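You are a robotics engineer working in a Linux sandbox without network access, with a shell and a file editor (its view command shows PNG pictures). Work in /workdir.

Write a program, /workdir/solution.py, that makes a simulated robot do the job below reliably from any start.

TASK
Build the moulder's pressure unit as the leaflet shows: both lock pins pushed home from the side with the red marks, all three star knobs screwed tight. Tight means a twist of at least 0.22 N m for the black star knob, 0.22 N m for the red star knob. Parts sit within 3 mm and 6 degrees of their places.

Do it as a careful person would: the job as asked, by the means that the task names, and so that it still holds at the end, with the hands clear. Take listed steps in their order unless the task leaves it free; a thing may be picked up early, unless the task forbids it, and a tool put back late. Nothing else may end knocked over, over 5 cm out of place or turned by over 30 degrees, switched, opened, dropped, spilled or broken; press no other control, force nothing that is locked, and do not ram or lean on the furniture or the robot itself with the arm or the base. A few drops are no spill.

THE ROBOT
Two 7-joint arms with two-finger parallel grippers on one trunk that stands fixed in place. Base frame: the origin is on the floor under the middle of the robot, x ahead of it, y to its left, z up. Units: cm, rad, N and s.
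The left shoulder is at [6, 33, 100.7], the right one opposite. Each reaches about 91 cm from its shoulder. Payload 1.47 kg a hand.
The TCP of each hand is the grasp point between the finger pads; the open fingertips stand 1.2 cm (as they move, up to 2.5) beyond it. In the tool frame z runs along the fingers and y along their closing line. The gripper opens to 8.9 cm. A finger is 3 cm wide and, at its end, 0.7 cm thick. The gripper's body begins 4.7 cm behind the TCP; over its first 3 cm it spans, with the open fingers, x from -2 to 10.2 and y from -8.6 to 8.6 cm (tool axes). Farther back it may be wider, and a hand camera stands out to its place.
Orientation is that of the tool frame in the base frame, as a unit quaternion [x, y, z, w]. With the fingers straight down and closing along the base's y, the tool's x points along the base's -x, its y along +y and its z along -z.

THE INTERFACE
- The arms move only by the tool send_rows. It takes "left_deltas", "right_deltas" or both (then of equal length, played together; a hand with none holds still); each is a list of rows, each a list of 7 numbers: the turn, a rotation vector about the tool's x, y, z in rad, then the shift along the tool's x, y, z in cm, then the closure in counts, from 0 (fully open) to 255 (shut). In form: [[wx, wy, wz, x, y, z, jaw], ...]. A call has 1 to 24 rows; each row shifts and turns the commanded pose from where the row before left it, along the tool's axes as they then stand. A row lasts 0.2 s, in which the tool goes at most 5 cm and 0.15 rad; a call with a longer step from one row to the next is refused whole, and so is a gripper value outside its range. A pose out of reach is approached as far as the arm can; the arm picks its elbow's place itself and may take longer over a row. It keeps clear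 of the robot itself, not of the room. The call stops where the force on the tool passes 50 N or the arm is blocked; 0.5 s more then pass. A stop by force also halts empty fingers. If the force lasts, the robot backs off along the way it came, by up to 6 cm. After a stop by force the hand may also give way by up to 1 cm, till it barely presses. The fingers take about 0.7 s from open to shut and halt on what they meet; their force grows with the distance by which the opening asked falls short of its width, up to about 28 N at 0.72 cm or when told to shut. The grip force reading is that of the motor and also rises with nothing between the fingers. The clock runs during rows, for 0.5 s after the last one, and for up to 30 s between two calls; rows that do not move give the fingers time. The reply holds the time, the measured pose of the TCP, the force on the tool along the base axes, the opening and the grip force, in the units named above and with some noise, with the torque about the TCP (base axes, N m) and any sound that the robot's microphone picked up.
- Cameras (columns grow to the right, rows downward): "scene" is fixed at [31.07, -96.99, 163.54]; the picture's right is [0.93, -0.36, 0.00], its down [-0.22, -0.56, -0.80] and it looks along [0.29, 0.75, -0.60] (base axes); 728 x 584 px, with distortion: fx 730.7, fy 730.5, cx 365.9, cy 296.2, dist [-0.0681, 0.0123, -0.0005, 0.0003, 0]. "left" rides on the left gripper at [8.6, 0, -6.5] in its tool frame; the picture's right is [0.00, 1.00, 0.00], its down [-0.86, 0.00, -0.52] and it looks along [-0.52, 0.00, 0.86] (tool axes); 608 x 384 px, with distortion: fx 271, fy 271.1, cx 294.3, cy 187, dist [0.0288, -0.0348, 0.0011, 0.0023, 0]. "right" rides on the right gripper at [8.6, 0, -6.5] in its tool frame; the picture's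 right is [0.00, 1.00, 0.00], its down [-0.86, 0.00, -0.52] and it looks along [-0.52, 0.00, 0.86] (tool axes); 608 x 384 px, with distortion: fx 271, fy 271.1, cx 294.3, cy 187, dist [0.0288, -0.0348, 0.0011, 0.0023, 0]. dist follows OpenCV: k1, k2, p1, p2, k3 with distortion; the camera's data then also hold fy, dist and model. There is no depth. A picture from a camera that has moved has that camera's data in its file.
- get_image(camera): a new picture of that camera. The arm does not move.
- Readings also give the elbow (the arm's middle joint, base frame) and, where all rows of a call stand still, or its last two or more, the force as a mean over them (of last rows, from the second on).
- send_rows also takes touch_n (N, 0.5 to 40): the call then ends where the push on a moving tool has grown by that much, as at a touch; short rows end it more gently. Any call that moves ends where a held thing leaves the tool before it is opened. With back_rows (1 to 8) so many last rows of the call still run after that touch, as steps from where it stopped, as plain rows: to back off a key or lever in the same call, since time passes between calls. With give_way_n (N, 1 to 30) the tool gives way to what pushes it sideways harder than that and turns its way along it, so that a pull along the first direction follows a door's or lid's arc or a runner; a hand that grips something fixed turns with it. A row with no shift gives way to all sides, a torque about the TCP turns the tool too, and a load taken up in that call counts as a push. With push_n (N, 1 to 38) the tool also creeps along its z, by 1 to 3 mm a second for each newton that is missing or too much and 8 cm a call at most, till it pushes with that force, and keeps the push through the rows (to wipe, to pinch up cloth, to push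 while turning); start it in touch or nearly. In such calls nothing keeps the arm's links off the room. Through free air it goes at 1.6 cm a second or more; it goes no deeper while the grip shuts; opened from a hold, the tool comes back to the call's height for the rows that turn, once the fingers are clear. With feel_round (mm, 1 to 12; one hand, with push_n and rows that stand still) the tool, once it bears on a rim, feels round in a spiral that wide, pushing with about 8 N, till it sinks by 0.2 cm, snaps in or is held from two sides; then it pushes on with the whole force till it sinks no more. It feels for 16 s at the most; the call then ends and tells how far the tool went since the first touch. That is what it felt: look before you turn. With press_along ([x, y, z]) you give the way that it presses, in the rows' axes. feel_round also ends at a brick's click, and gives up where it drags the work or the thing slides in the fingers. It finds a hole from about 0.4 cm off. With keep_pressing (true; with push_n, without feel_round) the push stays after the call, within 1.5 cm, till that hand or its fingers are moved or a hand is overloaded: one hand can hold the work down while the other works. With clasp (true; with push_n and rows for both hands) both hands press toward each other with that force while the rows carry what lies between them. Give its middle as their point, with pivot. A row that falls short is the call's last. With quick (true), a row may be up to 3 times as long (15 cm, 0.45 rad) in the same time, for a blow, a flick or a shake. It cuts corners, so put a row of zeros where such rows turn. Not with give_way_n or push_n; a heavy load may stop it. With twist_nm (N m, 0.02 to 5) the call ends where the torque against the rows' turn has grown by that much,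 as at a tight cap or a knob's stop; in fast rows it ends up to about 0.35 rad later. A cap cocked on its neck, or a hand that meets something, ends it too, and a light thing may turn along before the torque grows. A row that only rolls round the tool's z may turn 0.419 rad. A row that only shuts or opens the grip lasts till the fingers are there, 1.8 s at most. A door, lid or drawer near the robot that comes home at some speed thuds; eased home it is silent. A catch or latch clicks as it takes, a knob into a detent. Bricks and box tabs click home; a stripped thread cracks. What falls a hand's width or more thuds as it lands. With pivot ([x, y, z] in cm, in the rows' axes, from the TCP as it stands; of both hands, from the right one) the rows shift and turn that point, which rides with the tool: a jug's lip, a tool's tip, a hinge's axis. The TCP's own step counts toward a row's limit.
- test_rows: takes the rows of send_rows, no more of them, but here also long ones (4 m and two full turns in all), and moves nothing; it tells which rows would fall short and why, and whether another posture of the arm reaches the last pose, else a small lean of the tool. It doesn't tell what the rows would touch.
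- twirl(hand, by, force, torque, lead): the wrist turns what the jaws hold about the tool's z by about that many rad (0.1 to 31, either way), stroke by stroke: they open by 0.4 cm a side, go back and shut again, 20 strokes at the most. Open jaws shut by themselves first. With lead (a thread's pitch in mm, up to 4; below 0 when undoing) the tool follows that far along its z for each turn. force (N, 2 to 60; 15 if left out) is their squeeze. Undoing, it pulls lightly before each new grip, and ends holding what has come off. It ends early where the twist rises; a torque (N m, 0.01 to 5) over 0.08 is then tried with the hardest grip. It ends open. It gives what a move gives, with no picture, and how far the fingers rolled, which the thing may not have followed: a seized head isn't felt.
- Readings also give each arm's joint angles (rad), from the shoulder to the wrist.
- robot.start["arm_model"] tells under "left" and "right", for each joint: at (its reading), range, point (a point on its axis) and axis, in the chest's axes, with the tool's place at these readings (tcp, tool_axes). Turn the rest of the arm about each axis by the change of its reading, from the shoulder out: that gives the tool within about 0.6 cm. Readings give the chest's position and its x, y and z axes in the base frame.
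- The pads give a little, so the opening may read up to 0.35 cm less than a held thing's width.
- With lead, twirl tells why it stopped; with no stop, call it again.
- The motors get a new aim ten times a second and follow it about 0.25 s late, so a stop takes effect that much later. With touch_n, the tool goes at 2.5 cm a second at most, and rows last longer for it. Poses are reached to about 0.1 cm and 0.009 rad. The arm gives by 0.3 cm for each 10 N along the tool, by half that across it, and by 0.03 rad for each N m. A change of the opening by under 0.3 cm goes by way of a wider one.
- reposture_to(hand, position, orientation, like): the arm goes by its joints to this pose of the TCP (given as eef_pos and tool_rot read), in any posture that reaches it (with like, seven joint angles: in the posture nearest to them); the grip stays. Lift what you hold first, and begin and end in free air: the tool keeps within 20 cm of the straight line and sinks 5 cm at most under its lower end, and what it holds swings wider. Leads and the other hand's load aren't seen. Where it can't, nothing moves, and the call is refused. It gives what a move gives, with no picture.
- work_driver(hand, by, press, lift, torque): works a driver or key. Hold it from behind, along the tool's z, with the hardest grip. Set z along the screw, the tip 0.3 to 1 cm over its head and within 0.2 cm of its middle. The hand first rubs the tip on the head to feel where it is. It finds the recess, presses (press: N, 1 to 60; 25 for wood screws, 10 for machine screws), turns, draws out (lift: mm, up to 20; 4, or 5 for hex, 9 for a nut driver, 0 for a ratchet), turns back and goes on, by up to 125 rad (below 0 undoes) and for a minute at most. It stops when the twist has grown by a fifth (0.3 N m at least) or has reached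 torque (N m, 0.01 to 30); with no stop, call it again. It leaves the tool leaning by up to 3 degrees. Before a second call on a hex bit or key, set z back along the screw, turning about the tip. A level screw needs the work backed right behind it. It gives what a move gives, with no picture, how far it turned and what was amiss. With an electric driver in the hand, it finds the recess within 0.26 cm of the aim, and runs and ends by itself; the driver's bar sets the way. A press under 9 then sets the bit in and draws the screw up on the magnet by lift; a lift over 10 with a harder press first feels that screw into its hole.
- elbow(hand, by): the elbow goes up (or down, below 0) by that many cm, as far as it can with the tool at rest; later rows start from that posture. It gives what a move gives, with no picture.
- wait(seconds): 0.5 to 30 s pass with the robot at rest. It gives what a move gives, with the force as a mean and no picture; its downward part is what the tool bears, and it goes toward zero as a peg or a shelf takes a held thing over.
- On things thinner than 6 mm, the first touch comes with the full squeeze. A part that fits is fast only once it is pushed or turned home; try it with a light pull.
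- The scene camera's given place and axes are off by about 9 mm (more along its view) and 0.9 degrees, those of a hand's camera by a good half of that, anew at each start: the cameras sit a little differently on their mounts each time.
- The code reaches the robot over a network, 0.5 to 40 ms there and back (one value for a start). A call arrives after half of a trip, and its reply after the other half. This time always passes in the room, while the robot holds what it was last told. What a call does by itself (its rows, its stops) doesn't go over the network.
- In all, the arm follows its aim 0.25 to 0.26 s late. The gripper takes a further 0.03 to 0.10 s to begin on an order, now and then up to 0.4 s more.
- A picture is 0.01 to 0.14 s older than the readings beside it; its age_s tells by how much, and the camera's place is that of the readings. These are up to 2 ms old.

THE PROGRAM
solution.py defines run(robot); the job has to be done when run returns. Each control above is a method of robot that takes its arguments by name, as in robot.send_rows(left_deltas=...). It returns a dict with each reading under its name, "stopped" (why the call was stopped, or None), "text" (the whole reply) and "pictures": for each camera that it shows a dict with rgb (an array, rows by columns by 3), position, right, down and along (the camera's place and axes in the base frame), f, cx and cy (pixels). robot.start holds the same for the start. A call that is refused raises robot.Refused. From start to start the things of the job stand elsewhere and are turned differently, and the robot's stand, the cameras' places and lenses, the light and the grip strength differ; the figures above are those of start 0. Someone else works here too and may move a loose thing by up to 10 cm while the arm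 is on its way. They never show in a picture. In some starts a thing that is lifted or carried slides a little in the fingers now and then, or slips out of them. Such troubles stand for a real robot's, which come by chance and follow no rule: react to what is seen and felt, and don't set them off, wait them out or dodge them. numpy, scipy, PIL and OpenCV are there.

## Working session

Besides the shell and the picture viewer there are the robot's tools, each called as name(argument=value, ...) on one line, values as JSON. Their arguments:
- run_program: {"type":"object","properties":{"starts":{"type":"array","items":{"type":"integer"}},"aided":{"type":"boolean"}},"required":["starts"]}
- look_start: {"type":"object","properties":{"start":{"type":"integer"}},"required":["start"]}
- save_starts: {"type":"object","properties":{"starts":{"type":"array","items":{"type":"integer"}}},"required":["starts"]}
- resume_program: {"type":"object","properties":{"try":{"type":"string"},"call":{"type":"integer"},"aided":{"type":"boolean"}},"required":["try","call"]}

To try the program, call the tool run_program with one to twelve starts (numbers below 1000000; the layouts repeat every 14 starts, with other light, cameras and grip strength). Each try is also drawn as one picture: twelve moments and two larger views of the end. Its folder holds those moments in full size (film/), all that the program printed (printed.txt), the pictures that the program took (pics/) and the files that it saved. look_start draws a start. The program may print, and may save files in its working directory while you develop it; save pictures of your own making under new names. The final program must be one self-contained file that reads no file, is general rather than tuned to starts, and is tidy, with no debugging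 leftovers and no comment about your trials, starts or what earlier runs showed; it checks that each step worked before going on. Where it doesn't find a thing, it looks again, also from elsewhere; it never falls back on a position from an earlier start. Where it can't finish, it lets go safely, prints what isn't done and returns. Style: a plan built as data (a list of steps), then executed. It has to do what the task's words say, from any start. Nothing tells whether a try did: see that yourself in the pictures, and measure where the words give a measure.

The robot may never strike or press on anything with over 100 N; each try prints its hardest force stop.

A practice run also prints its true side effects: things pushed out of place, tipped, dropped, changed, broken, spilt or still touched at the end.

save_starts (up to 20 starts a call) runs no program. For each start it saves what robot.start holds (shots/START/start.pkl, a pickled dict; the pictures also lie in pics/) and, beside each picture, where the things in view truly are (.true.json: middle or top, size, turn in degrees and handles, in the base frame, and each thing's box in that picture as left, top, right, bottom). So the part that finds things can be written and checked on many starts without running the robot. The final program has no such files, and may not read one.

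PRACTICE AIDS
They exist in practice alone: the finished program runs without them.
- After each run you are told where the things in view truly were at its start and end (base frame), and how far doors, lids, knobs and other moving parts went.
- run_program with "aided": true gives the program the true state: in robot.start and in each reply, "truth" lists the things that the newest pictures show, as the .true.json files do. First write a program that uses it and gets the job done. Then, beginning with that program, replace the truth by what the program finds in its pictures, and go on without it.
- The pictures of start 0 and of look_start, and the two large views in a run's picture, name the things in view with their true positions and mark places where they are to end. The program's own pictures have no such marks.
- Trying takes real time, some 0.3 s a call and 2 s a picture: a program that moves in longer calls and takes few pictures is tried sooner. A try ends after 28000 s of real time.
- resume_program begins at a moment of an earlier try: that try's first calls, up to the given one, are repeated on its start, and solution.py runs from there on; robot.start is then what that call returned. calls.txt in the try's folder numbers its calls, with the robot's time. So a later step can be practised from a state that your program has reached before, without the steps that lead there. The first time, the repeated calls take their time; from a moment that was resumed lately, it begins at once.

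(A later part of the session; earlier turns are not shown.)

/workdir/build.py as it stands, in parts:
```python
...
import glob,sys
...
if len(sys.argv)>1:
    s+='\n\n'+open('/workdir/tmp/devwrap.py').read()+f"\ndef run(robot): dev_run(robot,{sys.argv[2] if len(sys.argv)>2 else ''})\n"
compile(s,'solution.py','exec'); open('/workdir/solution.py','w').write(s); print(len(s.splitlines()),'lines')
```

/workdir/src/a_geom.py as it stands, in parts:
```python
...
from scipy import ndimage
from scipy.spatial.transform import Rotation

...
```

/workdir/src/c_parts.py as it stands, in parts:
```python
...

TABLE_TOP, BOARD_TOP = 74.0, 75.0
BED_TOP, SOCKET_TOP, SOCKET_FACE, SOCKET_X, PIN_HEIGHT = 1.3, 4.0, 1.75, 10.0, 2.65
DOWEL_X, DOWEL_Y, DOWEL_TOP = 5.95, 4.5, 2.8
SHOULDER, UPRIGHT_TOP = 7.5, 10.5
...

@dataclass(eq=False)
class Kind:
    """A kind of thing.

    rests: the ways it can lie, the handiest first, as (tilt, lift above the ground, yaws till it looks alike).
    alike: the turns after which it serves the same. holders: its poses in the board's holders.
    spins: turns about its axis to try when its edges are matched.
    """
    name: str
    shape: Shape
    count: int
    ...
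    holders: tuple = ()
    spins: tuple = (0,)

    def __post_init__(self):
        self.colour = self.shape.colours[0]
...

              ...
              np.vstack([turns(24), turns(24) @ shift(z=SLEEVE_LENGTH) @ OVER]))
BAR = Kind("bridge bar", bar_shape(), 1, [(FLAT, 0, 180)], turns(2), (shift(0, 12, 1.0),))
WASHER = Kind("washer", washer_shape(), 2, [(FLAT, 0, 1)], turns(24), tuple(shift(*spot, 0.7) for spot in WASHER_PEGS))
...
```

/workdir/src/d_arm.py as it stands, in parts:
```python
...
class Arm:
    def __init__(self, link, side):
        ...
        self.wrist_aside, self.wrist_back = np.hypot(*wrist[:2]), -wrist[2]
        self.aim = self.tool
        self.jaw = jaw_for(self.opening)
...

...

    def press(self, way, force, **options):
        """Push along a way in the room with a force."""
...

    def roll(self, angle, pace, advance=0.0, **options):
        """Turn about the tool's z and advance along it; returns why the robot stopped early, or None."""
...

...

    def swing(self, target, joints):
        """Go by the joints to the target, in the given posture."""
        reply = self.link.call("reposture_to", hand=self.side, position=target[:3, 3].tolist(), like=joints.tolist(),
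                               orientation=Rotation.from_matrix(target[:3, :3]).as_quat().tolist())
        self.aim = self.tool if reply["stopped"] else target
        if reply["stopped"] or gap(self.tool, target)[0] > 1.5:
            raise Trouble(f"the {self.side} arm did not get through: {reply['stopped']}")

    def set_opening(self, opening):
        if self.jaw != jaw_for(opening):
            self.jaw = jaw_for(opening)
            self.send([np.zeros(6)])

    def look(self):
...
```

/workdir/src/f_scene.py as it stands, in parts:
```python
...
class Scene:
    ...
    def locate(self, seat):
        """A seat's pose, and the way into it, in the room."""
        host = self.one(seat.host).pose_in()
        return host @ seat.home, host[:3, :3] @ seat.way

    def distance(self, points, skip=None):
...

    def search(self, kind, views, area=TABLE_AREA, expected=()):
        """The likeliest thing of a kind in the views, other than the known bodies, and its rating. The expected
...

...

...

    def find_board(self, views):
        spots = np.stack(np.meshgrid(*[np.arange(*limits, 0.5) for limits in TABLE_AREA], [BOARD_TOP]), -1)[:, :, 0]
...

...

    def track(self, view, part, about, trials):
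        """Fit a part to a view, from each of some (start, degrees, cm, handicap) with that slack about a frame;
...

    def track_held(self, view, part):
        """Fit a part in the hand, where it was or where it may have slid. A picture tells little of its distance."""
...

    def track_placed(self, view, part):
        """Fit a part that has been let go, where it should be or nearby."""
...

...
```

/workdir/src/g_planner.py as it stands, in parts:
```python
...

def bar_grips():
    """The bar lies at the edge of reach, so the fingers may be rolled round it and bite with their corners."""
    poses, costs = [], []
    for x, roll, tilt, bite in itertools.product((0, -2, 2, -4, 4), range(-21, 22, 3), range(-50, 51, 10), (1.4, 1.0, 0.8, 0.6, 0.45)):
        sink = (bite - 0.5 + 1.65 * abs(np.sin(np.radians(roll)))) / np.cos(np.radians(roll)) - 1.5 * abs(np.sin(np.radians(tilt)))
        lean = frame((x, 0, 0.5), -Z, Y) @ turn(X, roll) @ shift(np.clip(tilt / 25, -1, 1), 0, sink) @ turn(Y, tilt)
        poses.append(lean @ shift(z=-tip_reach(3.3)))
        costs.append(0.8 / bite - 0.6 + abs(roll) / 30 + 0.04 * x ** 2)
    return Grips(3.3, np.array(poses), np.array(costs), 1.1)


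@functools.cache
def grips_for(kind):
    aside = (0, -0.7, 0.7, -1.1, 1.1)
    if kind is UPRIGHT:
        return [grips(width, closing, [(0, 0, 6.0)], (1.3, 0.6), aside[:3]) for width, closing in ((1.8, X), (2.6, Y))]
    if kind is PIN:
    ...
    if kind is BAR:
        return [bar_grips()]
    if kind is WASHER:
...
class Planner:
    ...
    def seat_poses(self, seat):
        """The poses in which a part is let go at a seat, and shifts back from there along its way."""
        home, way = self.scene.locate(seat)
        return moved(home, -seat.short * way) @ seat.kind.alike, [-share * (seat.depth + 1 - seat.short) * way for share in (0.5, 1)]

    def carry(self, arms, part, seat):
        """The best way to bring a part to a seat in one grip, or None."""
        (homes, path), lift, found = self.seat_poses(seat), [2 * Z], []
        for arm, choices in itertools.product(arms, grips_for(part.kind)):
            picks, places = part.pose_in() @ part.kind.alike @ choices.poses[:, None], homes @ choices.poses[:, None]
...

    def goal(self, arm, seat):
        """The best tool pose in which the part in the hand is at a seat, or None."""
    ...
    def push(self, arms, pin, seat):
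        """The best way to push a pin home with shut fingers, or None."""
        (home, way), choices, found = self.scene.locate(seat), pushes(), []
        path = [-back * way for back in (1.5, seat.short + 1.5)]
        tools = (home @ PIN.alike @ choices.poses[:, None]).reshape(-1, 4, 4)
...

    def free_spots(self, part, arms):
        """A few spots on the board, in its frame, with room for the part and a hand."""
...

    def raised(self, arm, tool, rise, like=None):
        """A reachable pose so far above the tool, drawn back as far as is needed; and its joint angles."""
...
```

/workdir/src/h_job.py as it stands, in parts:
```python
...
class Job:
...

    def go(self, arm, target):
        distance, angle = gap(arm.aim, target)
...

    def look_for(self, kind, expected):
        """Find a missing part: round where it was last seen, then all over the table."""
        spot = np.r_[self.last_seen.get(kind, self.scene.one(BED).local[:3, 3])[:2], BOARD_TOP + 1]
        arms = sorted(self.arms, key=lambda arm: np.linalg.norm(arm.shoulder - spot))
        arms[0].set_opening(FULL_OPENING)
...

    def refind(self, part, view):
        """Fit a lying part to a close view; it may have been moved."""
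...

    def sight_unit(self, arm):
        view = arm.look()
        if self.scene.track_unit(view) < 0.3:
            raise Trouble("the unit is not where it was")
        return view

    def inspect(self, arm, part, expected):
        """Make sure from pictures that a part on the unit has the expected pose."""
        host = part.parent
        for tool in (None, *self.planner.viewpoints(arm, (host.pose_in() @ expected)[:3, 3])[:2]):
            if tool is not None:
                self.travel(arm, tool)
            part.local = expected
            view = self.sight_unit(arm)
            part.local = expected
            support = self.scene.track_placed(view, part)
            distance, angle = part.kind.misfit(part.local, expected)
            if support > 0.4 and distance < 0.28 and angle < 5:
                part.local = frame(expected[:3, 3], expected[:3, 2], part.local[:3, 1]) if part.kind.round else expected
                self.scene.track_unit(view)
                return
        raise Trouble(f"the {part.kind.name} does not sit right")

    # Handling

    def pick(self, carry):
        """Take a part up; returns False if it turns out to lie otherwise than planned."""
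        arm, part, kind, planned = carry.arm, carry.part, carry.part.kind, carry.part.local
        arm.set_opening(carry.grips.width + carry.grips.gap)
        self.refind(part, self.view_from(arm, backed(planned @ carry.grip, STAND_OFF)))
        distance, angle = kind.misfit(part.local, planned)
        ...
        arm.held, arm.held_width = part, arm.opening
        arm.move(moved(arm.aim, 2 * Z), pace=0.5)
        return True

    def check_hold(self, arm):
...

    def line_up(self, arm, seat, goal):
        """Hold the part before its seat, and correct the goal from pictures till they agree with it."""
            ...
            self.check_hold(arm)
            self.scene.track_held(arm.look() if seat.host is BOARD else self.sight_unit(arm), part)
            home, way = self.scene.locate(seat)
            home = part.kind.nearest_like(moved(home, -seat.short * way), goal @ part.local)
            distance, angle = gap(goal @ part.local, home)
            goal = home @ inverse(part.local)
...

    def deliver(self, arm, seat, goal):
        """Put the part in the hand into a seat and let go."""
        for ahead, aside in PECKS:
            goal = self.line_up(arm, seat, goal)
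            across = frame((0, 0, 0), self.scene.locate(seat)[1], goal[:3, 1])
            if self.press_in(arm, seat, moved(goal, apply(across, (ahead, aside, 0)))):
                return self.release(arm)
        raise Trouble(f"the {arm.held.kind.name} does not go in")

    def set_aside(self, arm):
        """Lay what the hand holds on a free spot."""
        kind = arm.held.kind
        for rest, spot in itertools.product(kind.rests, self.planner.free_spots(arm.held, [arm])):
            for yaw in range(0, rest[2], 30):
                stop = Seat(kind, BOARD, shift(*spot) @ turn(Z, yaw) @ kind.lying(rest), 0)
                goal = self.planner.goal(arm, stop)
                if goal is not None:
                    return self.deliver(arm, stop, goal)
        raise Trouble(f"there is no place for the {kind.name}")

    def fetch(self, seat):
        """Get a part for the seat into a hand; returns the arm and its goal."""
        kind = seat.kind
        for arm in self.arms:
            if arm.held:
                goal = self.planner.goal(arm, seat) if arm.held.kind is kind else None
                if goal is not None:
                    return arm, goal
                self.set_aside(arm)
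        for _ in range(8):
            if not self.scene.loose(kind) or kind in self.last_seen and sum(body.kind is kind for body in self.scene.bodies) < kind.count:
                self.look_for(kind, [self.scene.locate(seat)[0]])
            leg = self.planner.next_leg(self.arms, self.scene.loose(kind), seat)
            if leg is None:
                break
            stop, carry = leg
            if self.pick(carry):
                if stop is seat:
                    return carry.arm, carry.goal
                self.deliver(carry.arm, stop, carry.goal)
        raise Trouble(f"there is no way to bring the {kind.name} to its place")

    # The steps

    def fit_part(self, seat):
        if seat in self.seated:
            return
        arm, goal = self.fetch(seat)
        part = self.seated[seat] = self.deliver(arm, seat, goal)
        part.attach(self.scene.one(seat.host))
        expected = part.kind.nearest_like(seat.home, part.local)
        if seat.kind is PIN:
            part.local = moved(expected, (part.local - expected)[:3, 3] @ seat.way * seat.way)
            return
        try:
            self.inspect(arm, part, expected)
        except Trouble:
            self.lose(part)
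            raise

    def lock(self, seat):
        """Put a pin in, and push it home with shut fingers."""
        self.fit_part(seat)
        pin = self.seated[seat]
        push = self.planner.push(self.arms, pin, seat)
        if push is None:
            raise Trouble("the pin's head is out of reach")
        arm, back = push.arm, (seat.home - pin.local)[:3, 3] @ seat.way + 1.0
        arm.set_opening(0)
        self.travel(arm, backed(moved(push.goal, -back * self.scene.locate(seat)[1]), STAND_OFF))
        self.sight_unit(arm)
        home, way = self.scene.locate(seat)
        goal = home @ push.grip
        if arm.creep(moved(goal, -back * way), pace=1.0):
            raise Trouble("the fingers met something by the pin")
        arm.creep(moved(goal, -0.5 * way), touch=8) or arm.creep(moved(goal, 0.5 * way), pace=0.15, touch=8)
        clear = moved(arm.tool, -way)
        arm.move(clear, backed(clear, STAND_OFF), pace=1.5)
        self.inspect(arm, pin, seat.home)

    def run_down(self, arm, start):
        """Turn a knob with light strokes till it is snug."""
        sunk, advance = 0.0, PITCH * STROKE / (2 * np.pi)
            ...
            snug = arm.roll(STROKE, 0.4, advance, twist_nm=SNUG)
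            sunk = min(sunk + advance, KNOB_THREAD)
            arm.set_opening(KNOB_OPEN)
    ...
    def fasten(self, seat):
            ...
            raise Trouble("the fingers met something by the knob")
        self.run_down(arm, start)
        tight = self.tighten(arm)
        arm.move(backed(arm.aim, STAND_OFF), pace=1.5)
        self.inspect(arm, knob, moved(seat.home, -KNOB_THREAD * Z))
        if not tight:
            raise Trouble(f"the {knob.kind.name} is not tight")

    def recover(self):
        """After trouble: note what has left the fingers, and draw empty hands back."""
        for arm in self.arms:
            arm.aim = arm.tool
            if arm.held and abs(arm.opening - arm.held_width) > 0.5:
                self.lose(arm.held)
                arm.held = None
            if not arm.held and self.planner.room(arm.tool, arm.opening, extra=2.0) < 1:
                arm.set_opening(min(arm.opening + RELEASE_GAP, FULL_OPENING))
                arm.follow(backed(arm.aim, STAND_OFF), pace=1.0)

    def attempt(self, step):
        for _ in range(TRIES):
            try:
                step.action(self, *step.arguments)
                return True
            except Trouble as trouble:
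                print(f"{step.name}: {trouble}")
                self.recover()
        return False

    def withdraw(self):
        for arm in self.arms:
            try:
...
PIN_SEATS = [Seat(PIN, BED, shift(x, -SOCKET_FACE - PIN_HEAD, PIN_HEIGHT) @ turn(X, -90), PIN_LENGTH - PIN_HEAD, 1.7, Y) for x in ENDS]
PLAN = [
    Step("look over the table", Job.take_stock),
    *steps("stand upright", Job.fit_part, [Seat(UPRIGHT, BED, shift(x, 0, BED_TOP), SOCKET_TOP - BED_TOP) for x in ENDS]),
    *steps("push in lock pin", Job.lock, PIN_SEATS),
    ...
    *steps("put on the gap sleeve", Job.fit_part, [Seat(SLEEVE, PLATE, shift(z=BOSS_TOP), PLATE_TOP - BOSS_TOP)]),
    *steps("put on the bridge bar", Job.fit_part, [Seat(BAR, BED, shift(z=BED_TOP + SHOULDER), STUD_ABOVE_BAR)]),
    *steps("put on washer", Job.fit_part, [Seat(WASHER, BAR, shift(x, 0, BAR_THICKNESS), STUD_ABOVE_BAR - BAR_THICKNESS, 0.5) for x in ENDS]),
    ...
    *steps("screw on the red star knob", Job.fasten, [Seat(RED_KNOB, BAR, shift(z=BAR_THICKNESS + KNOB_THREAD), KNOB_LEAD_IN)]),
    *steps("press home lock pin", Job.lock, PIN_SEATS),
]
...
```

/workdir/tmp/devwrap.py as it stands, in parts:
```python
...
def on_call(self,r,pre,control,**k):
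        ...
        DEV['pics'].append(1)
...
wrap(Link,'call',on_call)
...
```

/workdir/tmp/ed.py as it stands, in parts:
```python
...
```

```bash
cd /workdir
cat > tmp/e2.py <<'EOF'
exec(open('/workdir/tmp/ed.py').read())
sub('a_geom','from scipy.spatial.transform','from scipy.spatial import KDTree\nfrom scipy.spatial.transform')
between('g_planner','def bar_grips','@functools.cache\ndef grips_for','''def bar_grips():
    """The bar may lie at the edge of reach, so the fingers may be rolled round it and bite with their corners.
    It swings unless they bear on enough of it, near its middle."""
    poses, costs = [], []
    for x, roll, tilt, bite in itertools.product((0, -1, 1, -2, 2), range(-21, 22, 3), range(-50, 51, 10), (1.4, 1.0, 0.8, 0.6, 0.45)):
        (sin_roll, sin_tilt), (cos_roll, cos_tilt) = np.abs(np.sin(np.radians([roll, tilt]))), np.cos(np.radians([roll, tilt]))
        strain = (abs(x) + 0.5) * max(sin_tilt * cos_tilt / bite, 1 / 3)
        if strain < 1.3:
            sink = (bite - 0.5 + 1.65 * sin_roll) / cos_roll - 1.5 * sin_tilt
            lean = frame((x, 0, 0.5), -Z, Y) @ turn(X, roll) @ shift(np.clip(tilt / 25, -1, 1), 0, sink) @ turn(Y, tilt)
            poses.append(lean @ shift(z=-tip_reach(3.3)))
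            costs.append(0.6 / bite - 0.6 + 1.2 * strain + abs(roll) / 30 + 2.5 * (roll != 0))
    return Grips(3.3, np.array(poses), np.array(costs), 1.1)


''')
between('c_parts','@dataclass(eq=False)\nclass Seat','    way: np','''@dataclass(eq=False)
class Seat:
    """A place for a kind of part on a host. It goes in by depth along a way, and is let go so far short of home,
    leaning so many degrees about its x."""
    kind: Kind
    host: Kind
    home: np.ndarray
    depth: float
    short: float = 0.0
''')
open('/workdir/src/c_parts.py','a').write('''    lean: float = 0.0

    @property
    def let_go(self):
        rise = self.kind.shape.high[1] * abs(np.sin(np.radians(self.lean)))
        return moved(self.home @ turn(X, self.lean), -(self.short + rise) * self.way)
''')
sub('c_parts','''    spins: turns about its axis to try when its edges are matched.
''','''    spins: turns about its axis to try when its edges are matched. leans: how it may be set down on an edge.
''')
sub('c_parts','    spins: tuple = (0,)\n','    spins: tuple = (0,)\n    leans: tuple = (0,)\n')
sub('c_parts','(shift(0, 12, 1.0),))','(shift(0, 12, 1.0),), leans=(0, 14, -14))')
sub('f_scene','''        """A seat's pose, and the way into it, in the room."""
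        host = self.one(seat.host).pose_in()
        return host @ seat.home, host[:3, :3] @ seat.way
''','''        """The pose in which a part is let go at a seat, and the way into it, in the room."""
        host = self.one(seat.host).pose_in()
        return host @ seat.let_go, host[:3, :3] @ seat.way
''')
sub('g_planner','''        home, way = self.scene.locate(seat)
        return moved(home, -seat.short * way) @ seat.kind.alike, [''','''        place, way = self.scene.locate(seat)
        return place @ seat.kind.alike, [''')
sub('g_planner','''        (home, way), choices, found = self.scene.locate(seat), pushes(), []
''','''        home, way = pin.parent.pose_in() @ seat.home, self.scene.locate(seat)[1]
        choices, found = pushes(), []
''')
between('g_planner','    def free_spots','    def raised','''    def free_seats(self, arms, part):
        """Seats on the board with room for the part and a hand: a list for each way of lying and spot, the handiest first."""
        kind, board = part.kind, self.scene.board.local
        skins = {body: apply(inverse(board) @ body.pose_in(), body.kind.skin) for body in self.scene.bodies if body is not part}
        things = KDTree(np.vstack([*skins.values(), BOARD.skin[BOARD.skin[:, 2] > 0]])[:, :2])
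        spots = np.stack(np.meshgrid(np.arange(-36, 37, 2.0), np.arange(-12, 13, 2.0), [0]), -1).reshape(-1, 3)
        places, by_bed = apply(board, spots), KDTree(skins[self.scene.one(BED)]).query(spots)[0]
        stretch = np.abs([np.linalg.norm((places - arm.shoulder)[:, :2], axis=1) - 62 for arm in arms])
        rough = 0.2 * stretch.min(0) + 0.1 * stretch.max(0) + np.maximum(0, 9 - by_bed) + 0.05 * np.linalg.norm(places - part.pose_in()[:3, 3], axis=1)
        for rest in kind.rests:
            lays = np.array([turn(Z, yaw) @ kind.lying(rest) for yaw in range(0, rest[2], 45)])
            outlines = spots[:, None, None, :2] + apply_each(lays, spread_out(kind.skin, 40))[..., :2]
            free = things.query(outlines)[0].min(2)
            costs = rough[:, None] + np.where(free > 1, 3 * np.maximum(0, 4 - free), np.inf)
            for _ in range(4):
                best = costs.min(1).argmin()
                yield [Seat(kind, BOARD, moved(lay, spots[best]), 0, lean=lean)
                       for lay in lays[costs[best] < costs[best].min() + 5] for lean in kind.leans]
                costs[np.linalg.norm(spots - spots[best], axis=1) < 8] = np.inf

    def stopovers(self, arms, part):
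        """Seats on the board to which the part can be carried, with the carries; the handiest first."""
        for stops in self.free_seats(arms, part):
            legs = [(stop, carry) for stop in stops if (carry := self.carry(arms, part, stop))]
            yield from sorted(legs, key=lambda leg: leg[1].cost)

    def next_leg(self, arms, parts, seat):
        """The seat to which one of the parts goes next, its own or a stopover, and the carry; or None."""
        direct = min(filter(None, (self.carry(arms, part, seat) for part in parts)), key=lambda carry: carry.cost, default=None)
        if direct and direct.cost < HANDY:
            return seat, direct
        part = direct.part if direct else parts[0]
        lay, legs = part.local, [(direct.cost - 1.5, (seat, direct))] if direct else []
        for stop, carry in itertools.islice(self.stopovers(arms, part), 16):
            part.local = self.scene.board.local @ stop.home
            onward = self.carry(arms, part, seat)
            part.local = lay
            legs.append((onward.cost if onward else np.inf, (stop, carry)))
            if legs[-1][0] < HANDY - 1:
                break
        return min(legs, key=lambda leg: leg[0])[1] if legs else None

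''')
EOF
python tmp/e2.py; export OMP_NUM_THREADS=1 OPENBLAS_NUM_THREADS=1; cat > tmp/t18.py <<'EOF'
exec(open('/workdir/tmp/t11.py').read().split('def cdesc')[0])
def gp(c):
    for a in BAR.alike:
        for k,g in enumerate(c.grips.poses):
            if np.abs(a@g-c.grip).max()<1e-6: return PAR[k]
PAR=[p for p in itertools.product((0, -1, 1, -2, 2), range(-21, 22, 3), range(-50, 51, 10), (1.4, 1.0, 0.8, 0.6, 0.45)) if (abs(p[0])+.5)*max(abs(np.sin(np.radians(p[2])))*np.cos(np.radians(p[2]))/p[3],1/3)<1.3]
SEATS=[s.arguments[0] for s in PLAN if s.arguments]; seat=[s for s in SEATS if s.kind is BAR][0]
for L in eval(sys.argv[1]):
    A,S=scene_of(L); P=Planner(S); AR=list(A.values()); t0=time.time(); bar=S.one(BAR)
    leg=P.next_leg(AR,[bar],seat)
    if not leg: print(L,'NONE'); continue
    stop,c=leg; o=f"L{L} {'direct' if stop is seat else 'stop'} {c.arm.side} {c.cost:.1f} {gp(c)} {desc(bar.local@c.grip,c.arm)} {desc(c.goal,c.arm)}"
    if stop is not seat:
        bar.local=S.board.local@stop.home; o+=f" at {bar.local[:2,3].round()} yaw {yaw_of(bar.local):.0f} lean {stop.lean} clear {S.distance(apply(bar.local,BAR.skin[BAR.skin[:,2]>.9]),bar).min():.1f}"
    for s in SEATS:
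        if s.kind is BAR: break
        p=S.loose(s.kind)[0]; p.parent=S.one(s.host); p.local=s.home
    c=P.carry(AR,bar,seat); print(o,'then',c and f"{c.arm.side} {c.cost:.1f} {gp(c)}",'%.0fs'%(time.time()-t0),flush=True)
EOF
python tmp/t18.py 'range(0,14,2)' > tmp/o1.txt 2>&1 & python tmp/t18.py 'range(1,14,2)'; wait; cat tmp/o1.txt
```

```text
L1 stop left 5.8 (0, 15, 30, 0.45) (29,-15 h-69) (30,-1 h-5) at [68. 39.] yaw -0 lean -14 clear 1.0 then left 0.9 (0, 0, 20, 0.6) 4s
3 NONE
L5 stop left 6.0 (0, 12, 30, 0.6) (29,-13 h-73) (30,2 h34) at [60. -2.] yaw 0 lean -14 clear 1.0 then left 0.8 (0, 0, 20, 0.6) 6s
L7 stop left 5.8 (0, 15, 20, 0.45) (19,-16 h-68) (20,-1 h-6) at [67. 39.] yaw 1 lean -14 clear 1.0 then left 0.9 (0, 0, 20, 0.6) 4s
L9 stop left 5.1 (0, 12, 20, 0.45) (19,-13 h-73) (20,2 h-10) at [70. 44.] yaw 0 lean -14 clear 1.0 then left 0.9 (0, 0, 20, 0.6) 4s
L11 stop left 5.1 (0, 12, 20, 0.45) (19,-14 h-73) (20,2 h89) at [74. 34.] yaw -90 lean 14 clear 1.0 then left 0.9 (0, 0, 20, 0.6) 2s
L13 stop left 5.8 (0, 15, 30, 0.45) (29,-15 h-69) (30,-1 h49) at [79. 29.] yaw 45 lean -14 clear 1.0 then left 0.9 (0, 0, 20, 0.6) 2s
L0 stop left 5.1 (0, 12, 20, 0.6) (19,-13 h-73) (20,2 h6) at [82. 26.] yaw -0 lean -14 clear 1.0 then left 0.9 (0, 0, 20, 0.6) 4s
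L2 stop left 5.7 (0, 15, 30, 0.45) (29,-15 h-69) (30,-1 h6) at [81. 25.] yaw 0 lean -14 clear 1.0 then left 0.8 (0, 0, 20, 0.6) 3s
L4 stop left 5.3 (0, 12, 20, 0.45) (19,-13 h-73) (20,2 h-72) at [73. 11.] yaw -90 lean -14 clear 1.0 then left 0.9 (0, 0, 20, 0.6) 3s
L6 stop left 5.8 (0, 15, 30, 0.45) (29,-15 h-76) (30,-1 h-55) at [ 70. -11.] yaw -90 lean -14 clear 1.0 then right 1.5 (0, 0, 30, 0.6) 4s
L8 stop left 5.0 (0, 12, 20, 0.6) (20,-13 h-72) (20,2 h47) at [57. 31.] yaw 45 lean -14 clear 1.0 then left 0.9 (0, 0, 20, 0.6) 5s
L10 stop left 7.6 (1, 12, 40, 0.6) (39,-12 h-77) (40,2 h-9) at [ 75. -17.] yaw -45 lean -14 clear 1.0 then right 1.9 (0, 0, 40, 0.6) 3s
L12 stop left 5.5 (0, 12, 30, 0.45) (29,-12 h-73) (30,2 h-10) at [76. 46.] yaw -0 lean -14 clear 1.0 then left 0.9 (0, 0, 20, 0.6) 3s
```

```bash
cd /workdir && cat > tmp/e3.py <<'EOF'
exec(open('/workdir/tmp/ed.py').read())
open('/workdir/src/c_parts.py','a').write('''
    def drawn_out(self, out):
        return moved(self.home, -out * self.way)

    def standing_out(self, T):
        """How far a part at pose T on the host stands out of the seat; None if it is not in line with it."""
        out = (self.home - self.kind.nearest_like(T, self.home))[:3, 3] @ self.way
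        distance, angle = self.kind.misfit(T, self.drawn_out(out))
        return out if distance < SEATED and angle < max(5, 15 / self.kind.shape.radius) else None
''')
sub('c_parts','TABLE_TOP, BOARD_TOP = 74.0, 75.0\n','TABLE_TOP, BOARD_TOP = 74.0, 75.0\nSEATED = 0.28\n')
between('d_arm','    def swing','    def set_opening','''    def swing(self, target, joints):
        """Go by the joints to the target, in the given posture; by rows along the same path if that is refused."""
        try:
            reply = self.link.robot.reposture_to(hand=self.side, position=target[:3, 3].tolist(), like=joints.tolist(),
                                                 orientation=Rotation.from_matrix(target[:3, :3]).as_quat().tolist())
        except self.link.robot.Refused:
            return self.move(*self.forward(np.linspace(self.joints, joints, 13)[1:-1])[0], target)
        self.link.readings.update(reply)
        self.aim = self.tool if reply["stopped"] else target
        if reply["stopped"] or gap(self.tool, target)[0] > 1.5:
            raise Trouble(f"the {self.side} arm did not get through: {reply['stopped']}")

''')
sub('d_arm','''self.link.robot.reposture_to(hand=self.side, position=target[:3, 3].tolist(), like=joints.tolist(),
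                                                 orientation''','''self.link.call("reposture_to", hand=self.side, position=target[:3, 3].tolist(), like=joints.tolist(),
                                   orientation''')
sub('d_arm','except self.link.robot.Refused:\n            return','except Trouble:\n            return')
sub('d_arm','        self.link.readings.update(reply)\n        self.aim','        self.aim')
between('d_arm','    def press(','    def roll(','')
# scene
between('f_scene','    def search(','    def find_board','''    def search(self, kind, views, area=TABLE_AREA, expected=(), favour=0.1):
        """The likeliest thing of a kind in the views, other than the known bodies, and its rating. The expected
        poses are tried first, and with some favour."""
        sights, best = Sights(views, self.bodies), (None, 0.0)

        def leads():
            for T in expected:
                yield [T], Probes(kind.shape, T[2, :3]), favour, [body for body in self.bodies if body.kind is kind]
            for rest in kind.rests:
                probes = Probes(kind.shape, rest[0][2, :3])
                for starts in itertools.islice(self.guesses(kind, rest, probes, sights, area), 3):
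                    yield starts, probes, 0.0, self.bodies

        for starts, probes, bonus, others in leads():
            body, rating = self.best_of(kind, starts, probes, sights)
            if rating + bonus > best[1] and not any(overlap(body, other) for other in others):
                best = body, rating + bonus
            if best[1] > SURE:
                break
        return best

''')
sub('f_scene','''    def track(self, view, part, about, trials):''','''    def find_unit(self, views):
        """Find the bed, with the parts on it, round where it was."""
        bed, steps = self.one(BED), np.arange(-12, 12.1, 0.6)
        top, before = next((body for body in self.unit() if body.kind is PLATE), Body(PAD, FLAT)), bed.local
        poses = np.array([shift(x, y) for x, y in itertools.product(steps, steps)])[:, None] @ before
        poses = (poses @ np.array([turn(Z, yaw) for yaw in range(-24, 25, 4)])).reshape(-1, 4, 4)
        sights = Sights(views, [body for body in self.bodies if not body.rides_on(bed)])
        bed.local = poses[Probes(top.kind.shape, Z).rate(sights, poses @ top.local).argmax()]
        for view in views:
            self.track_unit(view, 0.8, 3.0)
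        if edge_support(views, self.unit(), self.bodies)[0] < 0.45:
            bed.local = before
            raise Trouble("the unit is nowhere to be seen")

    def showing(self, part, eye):
        """The share of a part that other things leave to be seen from a point."""
        points = apply(part.pose_in(), part.kind.skin)
        hidden = np.zeros(len(points), bool)
        for body in self.bodies:
            if body is not part:
                back = inverse(body.pose_in())
                hidden |= body.kind.shape.hides(apply(back, eye), apply(back, points))
        return 1 - hidden.mean()

    def track(self, view, part, about, trials):''')
between('f_scene','    def track_held','    def track_placed','''    def track_held(self, view, part, doubtful=False):
        """Fit a part in the hand, where it was or where it may have slid or swung. A picture tells little of its
        distance."""
        sight = apply(part.pose_in(view), part.kind.shape.middle) - view.camera[:3, 3]
        pinch = shift(z=tip_reach(view.arm.opening) - 0.6)
        about, before = frame(apply(view.tool @ pinch, (0, 0, 0)), sight, view.tool[:3, 1]), part.local
        support = self.track(view, part, about, [(before, [0.7, 0.7, 0.7], [0.15, 0.06, 0.03], 0), (before, [4, 7, 4], [0.6, 0.1, 0.15], 0.08)])
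        if doubtful or support < 0.5:
            down, along = -view.tool[2, :3], before[:3, np.argmax(part.kind.shape.high)]
            slides = [0.8 * down, *np.outer(np.arange(-2, 3) * part.kind.shape.radius / 4, along)]
            starts = [moved(pinch @ turn(Y, swing) @ inverse(pinch) @ before, slide) for swing in range(-60, 61, 15) for slide in slides]
            trials = [(start, [3, 7, 3], [0.6, 0.1, 0.4], 0.12) for start in starts]
            support = self.track(view, part, about, [(part.local, [0.3] * 3, [0.03] * 3, 0), *trials])
        return support

''')
sub('g_planner','def bar_grips():','def bar_grips(offsets, most_strain):')
sub('g_planner','itertools.product((0, -1, 1, -2, 2), range(-21','itertools.product(offsets, range(-21')
sub('g_planner','if strain < 1.3:','if strain < most_strain:')
sub('g_planner','return [bar_grips()]','return [bar_grips((0, -1, 1, -2, 2), 1.3)]')
sub('g_planner','''    def carry(self, arms, part, seat):''','''    def carry(self, arms, part, seat, holds=None):''')
sub('g_planner','itertools.product(arms, grips_for(part.kind))','itertools.product(arms, holds or grips_for(part.kind))')
sub('g_planner','''    def goal(self, arm, seat):''','''    def drag(self, arms, bar):
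        """The best way to draw the bar along its rests by the leading end, or None."""
        place, found = inverse(self.scene.board.local) @ bar.local, []
        for side in (-1, 1):
            stop = Seat(BAR, BOARD, BAR.nearest_like(shift(4.0 * side, -0.8) @ BAR.holders[0], place), 0)
            carry = self.carry(arms, bar, stop, [bar_grips((-10, 10), 8)])
            if carry and 1 < gap(bar.local @ carry.grip, carry.goal)[0] < 5 and gap(bar.local @ carry.grip, carry.goal)[1] < 10:
                found.append(carry)
        return min(found, key=lambda carry: carry.cost, default=None)

    def goal(self, arm, seat):''')
between('h_job','    def look_for','    def refind','''    def look_for(self, seat):
        """Find a missing part: round where it was last seen, then all over the table. It may be in its seat."""
        kind, host = seat.kind, self.scene.one(seat.host)
        spot = np.r_[self.last_seen.get(kind, host.pose_in()[:3, 3])[:2], BOARD_TOP + 1]
        arms = sorted(self.arms, key=lambda arm: np.linalg.norm(arm.shoulder - spot))
        arms[0].set_opening(FULL_OPENING)
        views, found, rating = [], None, 0
        for more in (self.views_of(arms[0], spot, 3), *map(self.survey, arms)):
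            views += more
            in_seat = [host.pose_in() @ seat.drawn_out(out) for out in np.arange(0, seat.depth, 0.8)]
            found, rating = self.scene.search(kind, views, expected=in_seat, favour=0)
            if rating > SURE:
                break
        if rating < LIKELY:
            raise Trouble(f"a {kind.name} is nowhere to be seen")
        self.scene.bodies.append(found)
        out = seat.standing_out(inverse(host.pose_in()) @ found.local)
        if out is not None and out < seat.stays + SEATED:
            self.seated[seat] = found
            found.attach(host)

''')
between('h_job','    def sight_unit','    # Handling','''    def sight_unit(self, arm):
        view = arm.look()
        if self.scene.track_unit(view) < 0.3:
            self.scene.find_unit(list(self.views_of(arm, self.scene.one(BED).local[:3, 3], 3)))
            raise Trouble("the unit had to be found anew")
        return view

    def inspect(self, arm, seat, out):
        """Measure from pictures how far the part in a seat, thought to stand out by so much, does so."""
        part, measured = self.seated[seat], None
        part.local = expected = part.kind.nearest_like(seat.drawn_out(out), part.local)
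        point = apply(part.pose_in(), part.kind.shape.centres[0])
        others = sorted(self.planner.viewpoints(arm, point), key=lambda tool: -self.scene.showing(part, (tool @ CAMERA)[:3, 3]))
        for tool in [arm.aim] * (gap(arm.aim, part.pose_in())[0] < 18) + others[:3]:
            self.travel(arm, tool)
            view = self.sight_unit(arm)
            part.local = expected
            found = seat.standing_out(part.local) if self.scene.track_placed(view, part) > 0.4 else None
            part.local = expected = part.kind.nearest_like(expected, part.local)
            measured = measured if found is None else found
            if found is not None and abs(found - out) < SEATED:
                self.scene.track_unit(view)
                return found
        if measured is None:
            self.lose(part)
            raise Trouble(f"the {part.kind.name} is not seen in its place")
        part.local = moved(expected, (out - measured) * seat.way)
        return measured

''')
sub('h_job','''        arm.move(moved(arm.aim, 2 * Z), pace=0.5)
        return True
''','''        return True
''')
sub('h_job','"""Take a part up; returns','"""Take hold of a part; returns')
sub('h_job','    def line_up(self, arm, seat, goal):','    def line_up(self, arm, seat, goal, doubtful):')
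sub('h_job','''self.sight_unit(arm), part)
            home, way = self.scene.locate(seat)
            home = part.kind.nearest_like(moved(home, -seat.short * way), goal @ part.local)
''','''self.sight_unit(arm), part, doubtful)
            home = part.kind.nearest_like(self.scene.locate(seat)[0], goal @ part.local)
''')
between('h_job','    def deliver','    # The steps','''    def deliver(self, arm, seat, goal):
        """Put the part in the hand into a seat and let go."""
        for number, (ahead, aside) in enumerate(PECKS):
            goal = self.line_up(arm, seat, goal, doubtful=number == 3)
            across = frame((0, 0, 0), self.scene.locate(seat)[1], goal[:3, 1])
            if self.press_in(arm, seat, moved(goal, apply(across, (ahead, aside, 0)))):
                part = self.release(arm)
                if seat.lean:
                    part.local = part.kind.nearest_like(self.scene.board.local @ seat.home, part.local)
                return part
        self.set_aside(arm)
        raise Trouble(f"the {seat.kind.name} does not go in")

    def set_aside(self, arm):
        """Lay what the hand holds on a free spot, or else on what is under it."""
        for stop in itertools.chain.from_iterable(self.planner.free_seats([arm], arm.held)):
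            goal = self.planner.goal(arm, stop)
            if goal is not None:
                return self.deliver(arm, stop, goal)
        arm.creep(moved(arm.tool, (TABLE_TOP - arm.tool[2, 3]) * Z), touch=4)
        return self.lose(self.release(arm))

    def take_up(self, carry):
        taken = self.pick(carry)
        if taken:
            carry.arm.move(moved(carry.arm.aim, 2 * Z), pace=0.5)
        return taken

    def drag_bar(self, bar):
        """Draw the bar along its rests, to where its middle can be held."""
        carry = self.planner.drag(self.arms, bar)
        if carry is None:
            raise Trouble("the bar is out of reach")
        planned = bar.local @ carry.grip
        if self.pick(carry):
            carry.arm.creep(moved(carry.arm.tool, (carry.goal - planned)[:3, 3] * [1, 1, 0]), pace=0.3)
            self.release(carry.arm)

    def prepare(self, seat):
        """Have a part lie so that one carry brings it to the seat; returns that carry, or None if it is there."""
        kind, scene = seat.kind, self.scene
        for _ in range(8):
            for arm in self.arms:
                if arm.held:
                    self.set_aside(arm)
            if not scene.loose(kind) or kind in self.last_seen and sum(body.kind is kind for body in scene.bodies) < kind.count:
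                self.look_for(seat)
            if seat in self.seated:
                return None
            stop, carry = self.planner.next_leg(self.arms, scene.loose(kind), seat) or (None, None)
            if stop is seat:
                return carry
            if stop is None and kind is BAR:
                self.drag_bar(scene.one(BAR))
            elif stop is None:
                break
            elif self.take_up(carry):
                self.deliver(carry.arm, stop, carry.goal)
        raise Trouble(f"there is no way to bring the {kind.name} to its place")

    def fetch(self, seat):
        """Get a part for the seat into a hand; returns the arm and its goal, or None if a part is there."""
        for arm in self.arms:
            if arm.held and arm.held.kind is seat.kind and (goal := self.planner.goal(arm, seat)) is not None:
                return arm, goal
        for _ in range(4):
            carry = self.prepare(seat)
            if carry is None or self.take_up(carry):
                return carry and (carry.arm, carry.goal)
        raise Trouble(f"the {seat.kind.name} does not lie as it seemed to")

''')
between('h_job','    def fit_part','    def run_down','''    def fit_part(self, seat):
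        fetched = None if seat in self.seated else self.fetch(seat)
        if fetched:
            arm, goal = fetched
            part = self.seated[seat] = self.deliver(arm, seat, goal)
            part.attach(self.scene.one(seat.host))
            if self.inspect(arm, seat, seat.stays) > seat.stays + SEATED and seat.kind is not PIN:
                self.lose(part)
                raise Trouble(f"the {part.kind.name} is stuck on its way")

    def push_pin(self, seat, push):
        arm, back = push.arm, max(seat.standing_out(self.seated[seat].local) or 0, 0) + 1.0
        arm.set_opening(0)
        self.travel(arm, backed(moved(push.goal, -back * self.scene.locate(seat)[1]), STAND_OFF))
        self.sight_unit(arm)
        goal, way = self.scene.one(BED).local @ seat.home @ push.grip, self.scene.locate(seat)[1]
        if arm.creep(moved(goal, -back * way), pace=1.0):
            raise Trouble("the fingers met something by the pin")
        arm.creep(moved(goal, -0.5 * way), touch=8) or arm.creep(moved(goal, 0.5 * way), pace=0.15, touch=8)
        clear = moved(arm.tool, -way)
        arm.move(clear, backed(clear, STAND_OFF), pace=1.5)

    def lock(self, seat):
        """Put a pin in, and push it with shut fingers till it is seen to be home."""
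        self.fit_part(seat)
        pin = self.seated[seat]
        out = seat.standing_out(pin.local)
        if out is None or out < SEATED:
            out = self.inspect(self.nearest_first(pin.pose_in()[:3, 3])[0], seat, 0)
        for _ in range(2):
            if out > SEATED / 2 and (push := self.planner.push(self.arms, pin, seat)):
                self.push_pin(seat, push)
                out = self.inspect(push.arm, seat, 0)
        if out > SEATED:
            raise Trouble("the pin is not home")

''')
sub('h_job','arms = sorted(self.arms, key=lambda arm: np.linalg.norm(arm.shoulder - spot))','arms = self.nearest_first(spot)')
sub('h_job','''    def go(self, arm, target):''','''    def nearest_first(self, point):
        return sorted(self.arms, key=lambda arm: np.linalg.norm(arm.shoulder - point))

    def go(self, arm, target):''')
sub('h_job','    def run_down(self, arm, start):\n        """Turn a knob with light strokes till it is snug."""','    def run_down(self, arm, start, thread):\n        """Turn a knob with light strokes down so much thread, till it is snug."""')
sub('h_job','min(sunk + advance, KNOB_THREAD)','min(sunk + advance, thread)')
sub('h_job','self.run_down(arm, start)','self.run_down(arm, start, KNOB_THREAD + min(seat.standing_out(knob.local) or 0, 0))')
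sub('h_job','''        self.inspect(arm, knob, moved(seat.home, -KNOB_THREAD * Z))
        if not tight:''','''        if self.inspect(arm, seat, -KNOB_THREAD) > SEATED - KNOB_THREAD or not tight:''')
between('h_job','    def recover','    def withdraw','''    def recover(self):
        """After trouble: note what has left the fingers, and draw empty hands back."""
        self.arms[0].link.call("wait", seconds=1.0)
        for arm in self.arms:
            if arm.held and abs(arm.opening - arm.held_width) > 0.5:
                self.lose(arm.held)
                arm.held = None
            if not arm.held and self.planner.room(arm.tool, arm.opening, extra=2.0) < 1:
                arm.set_opening(min(arm.opening + RELEASE_GAP, FULL_OPENING))
                arm.follow(backed(arm.aim, STAND_OFF), pace=1.0)

    def attempt(self, step):
        for number in range(TRIES):
            try:
                if number:
                    self.recover()
                step.action(self, *step.arguments)
                return True
            except Trouble as trouble:
                print(f"{step.name}: {trouble}")
        return False

''')
sub('h_job','''            try:
                if arm.held:''','''            try:
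                self.recover()
                if arm.held:''')
sub('c_parts','''    def drawn_out(self, out):''','''    @property
    def stays(self):
        """How far out the part stays when it is let go: it drops home unless the way is level."""
        return 0.0 if self.way[2] else self.short

    def drawn_out(self, out):''')
sub('h_job','PLAN = [\n    Step("look over the table", Job.take_stock),\n','BAR_SEAT = Seat(BAR, BED, shift(z=BED_TOP + SHOULDER), STUD_ABOVE_BAR)\nPLAN = [\n    Step("look over the table", Job.take_stock),\n    Step("lay the bridge bar ready", Job.prepare, (BAR_SEAT,)),\n')
sub('h_job','[Seat(BAR, BED, shift(z=BED_TOP + SHOULDER), STUD_ABOVE_BAR)]),','[BAR_SEAT]),')
sub('h_job','"press home lock pin"','"check lock pin"')
sub('tmp/devwrap.py',"wrap(Arm,'press',lambda a,r,p,*x,**k:log('   felt: moved',(a.tool-p)[:3,3]),lambda a,*x,**k:a.tool)\n","wrap(Job,'inspect',lambda j,r,p,arm,seat,out:log('  inspect out %.2f'%r) if seat.kind is PIN or abs(r-out)>.12 else 0)\n")
sub('tmp/devwrap.py',"a.reading('contact_force')) if r else 0)","a.reading('contact_force')) if r or k.get('pace')==0.15 else 0)")
sub('tmp/devwrap.py',"lambda s,r,p,v,part:log(f\"  held","lambda s,r,p,v,part,*a:log(f\"  held")
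sub('tmp/devwrap.py',"'open',v.arm.opening),lambda s,v,part:part.local)","'open',v.arm.opening),lambda s,v,part,*a:part.local)")
sub('tmp/devwrap.py',"lambda j,r,p,arm,start:log('  run_down'","lambda j,r,p,arm,start,t:log('  run_down'")
sub('tmp/devwrap.py',"log('   touch',","log('   touch' if r else '   NOtouch',")
sub('tmp/devwrap.py',"r['stopped'][:150])","r['stopped'][:150])\n    for w in('thud','crack','click'):\n        if w in r['text']: i=r['text'].index(w); log('   SOUND',r['text'][max(0,i-60):i+60].replace('\\n',' '))")
EOF
python tmp/e3.py; export OMP_NUM_THREADS=1 OPENBLAS_NUM_THREADS=1; python build.py dev; cat > tmp/t19.py <<'EOF'
exec(open('/workdir/tmp/t11.py').read().split('def cdesc')[0])
for L in (3,1,10):
    A,S=scene_of(L); P=Planner(S); AR=list(A.values()); t0=time.time(); bar=S.one(BAR)
    c=P.drag(AR,bar); print(L,c and (c.arm.side,c.cost,c.grip[:3,3],desc(c.goal,c.arm),(c.goal-bar.local@c.grip)[:3,3]))
    if c:
        bar.local=c.goal@inverse(c.grip); stop,c=P.next_leg(AR,[bar],BAR_SEAT); print(c.cost,desc(bar.local@c.grip,c.arm),stop.home[:3,3],time.time()-t0)
EOF
python tmp/t19.py
```

```text
2003 lines
3 ('right', np.float64(13.348261549402965), array([10.04, -0.59,  2.69]), '(19,15 h72)', array([-0.76, -4.  ,  0.01]))Traceback (most recent call last):
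  File "/workdir/tmp/t19.py", line 6, in <module>
    bar.local=c.goal@inverse(c.grip); stop,c=P.next_leg(AR,[bar],BAR_SEAT); print(c.cost,desc(bar.local@c.grip,c.arm),stop.home[:3,3],time.time()-t0)
                                      ^^^^^^
TypeError: cannot unpack non-iterable NoneType object
```

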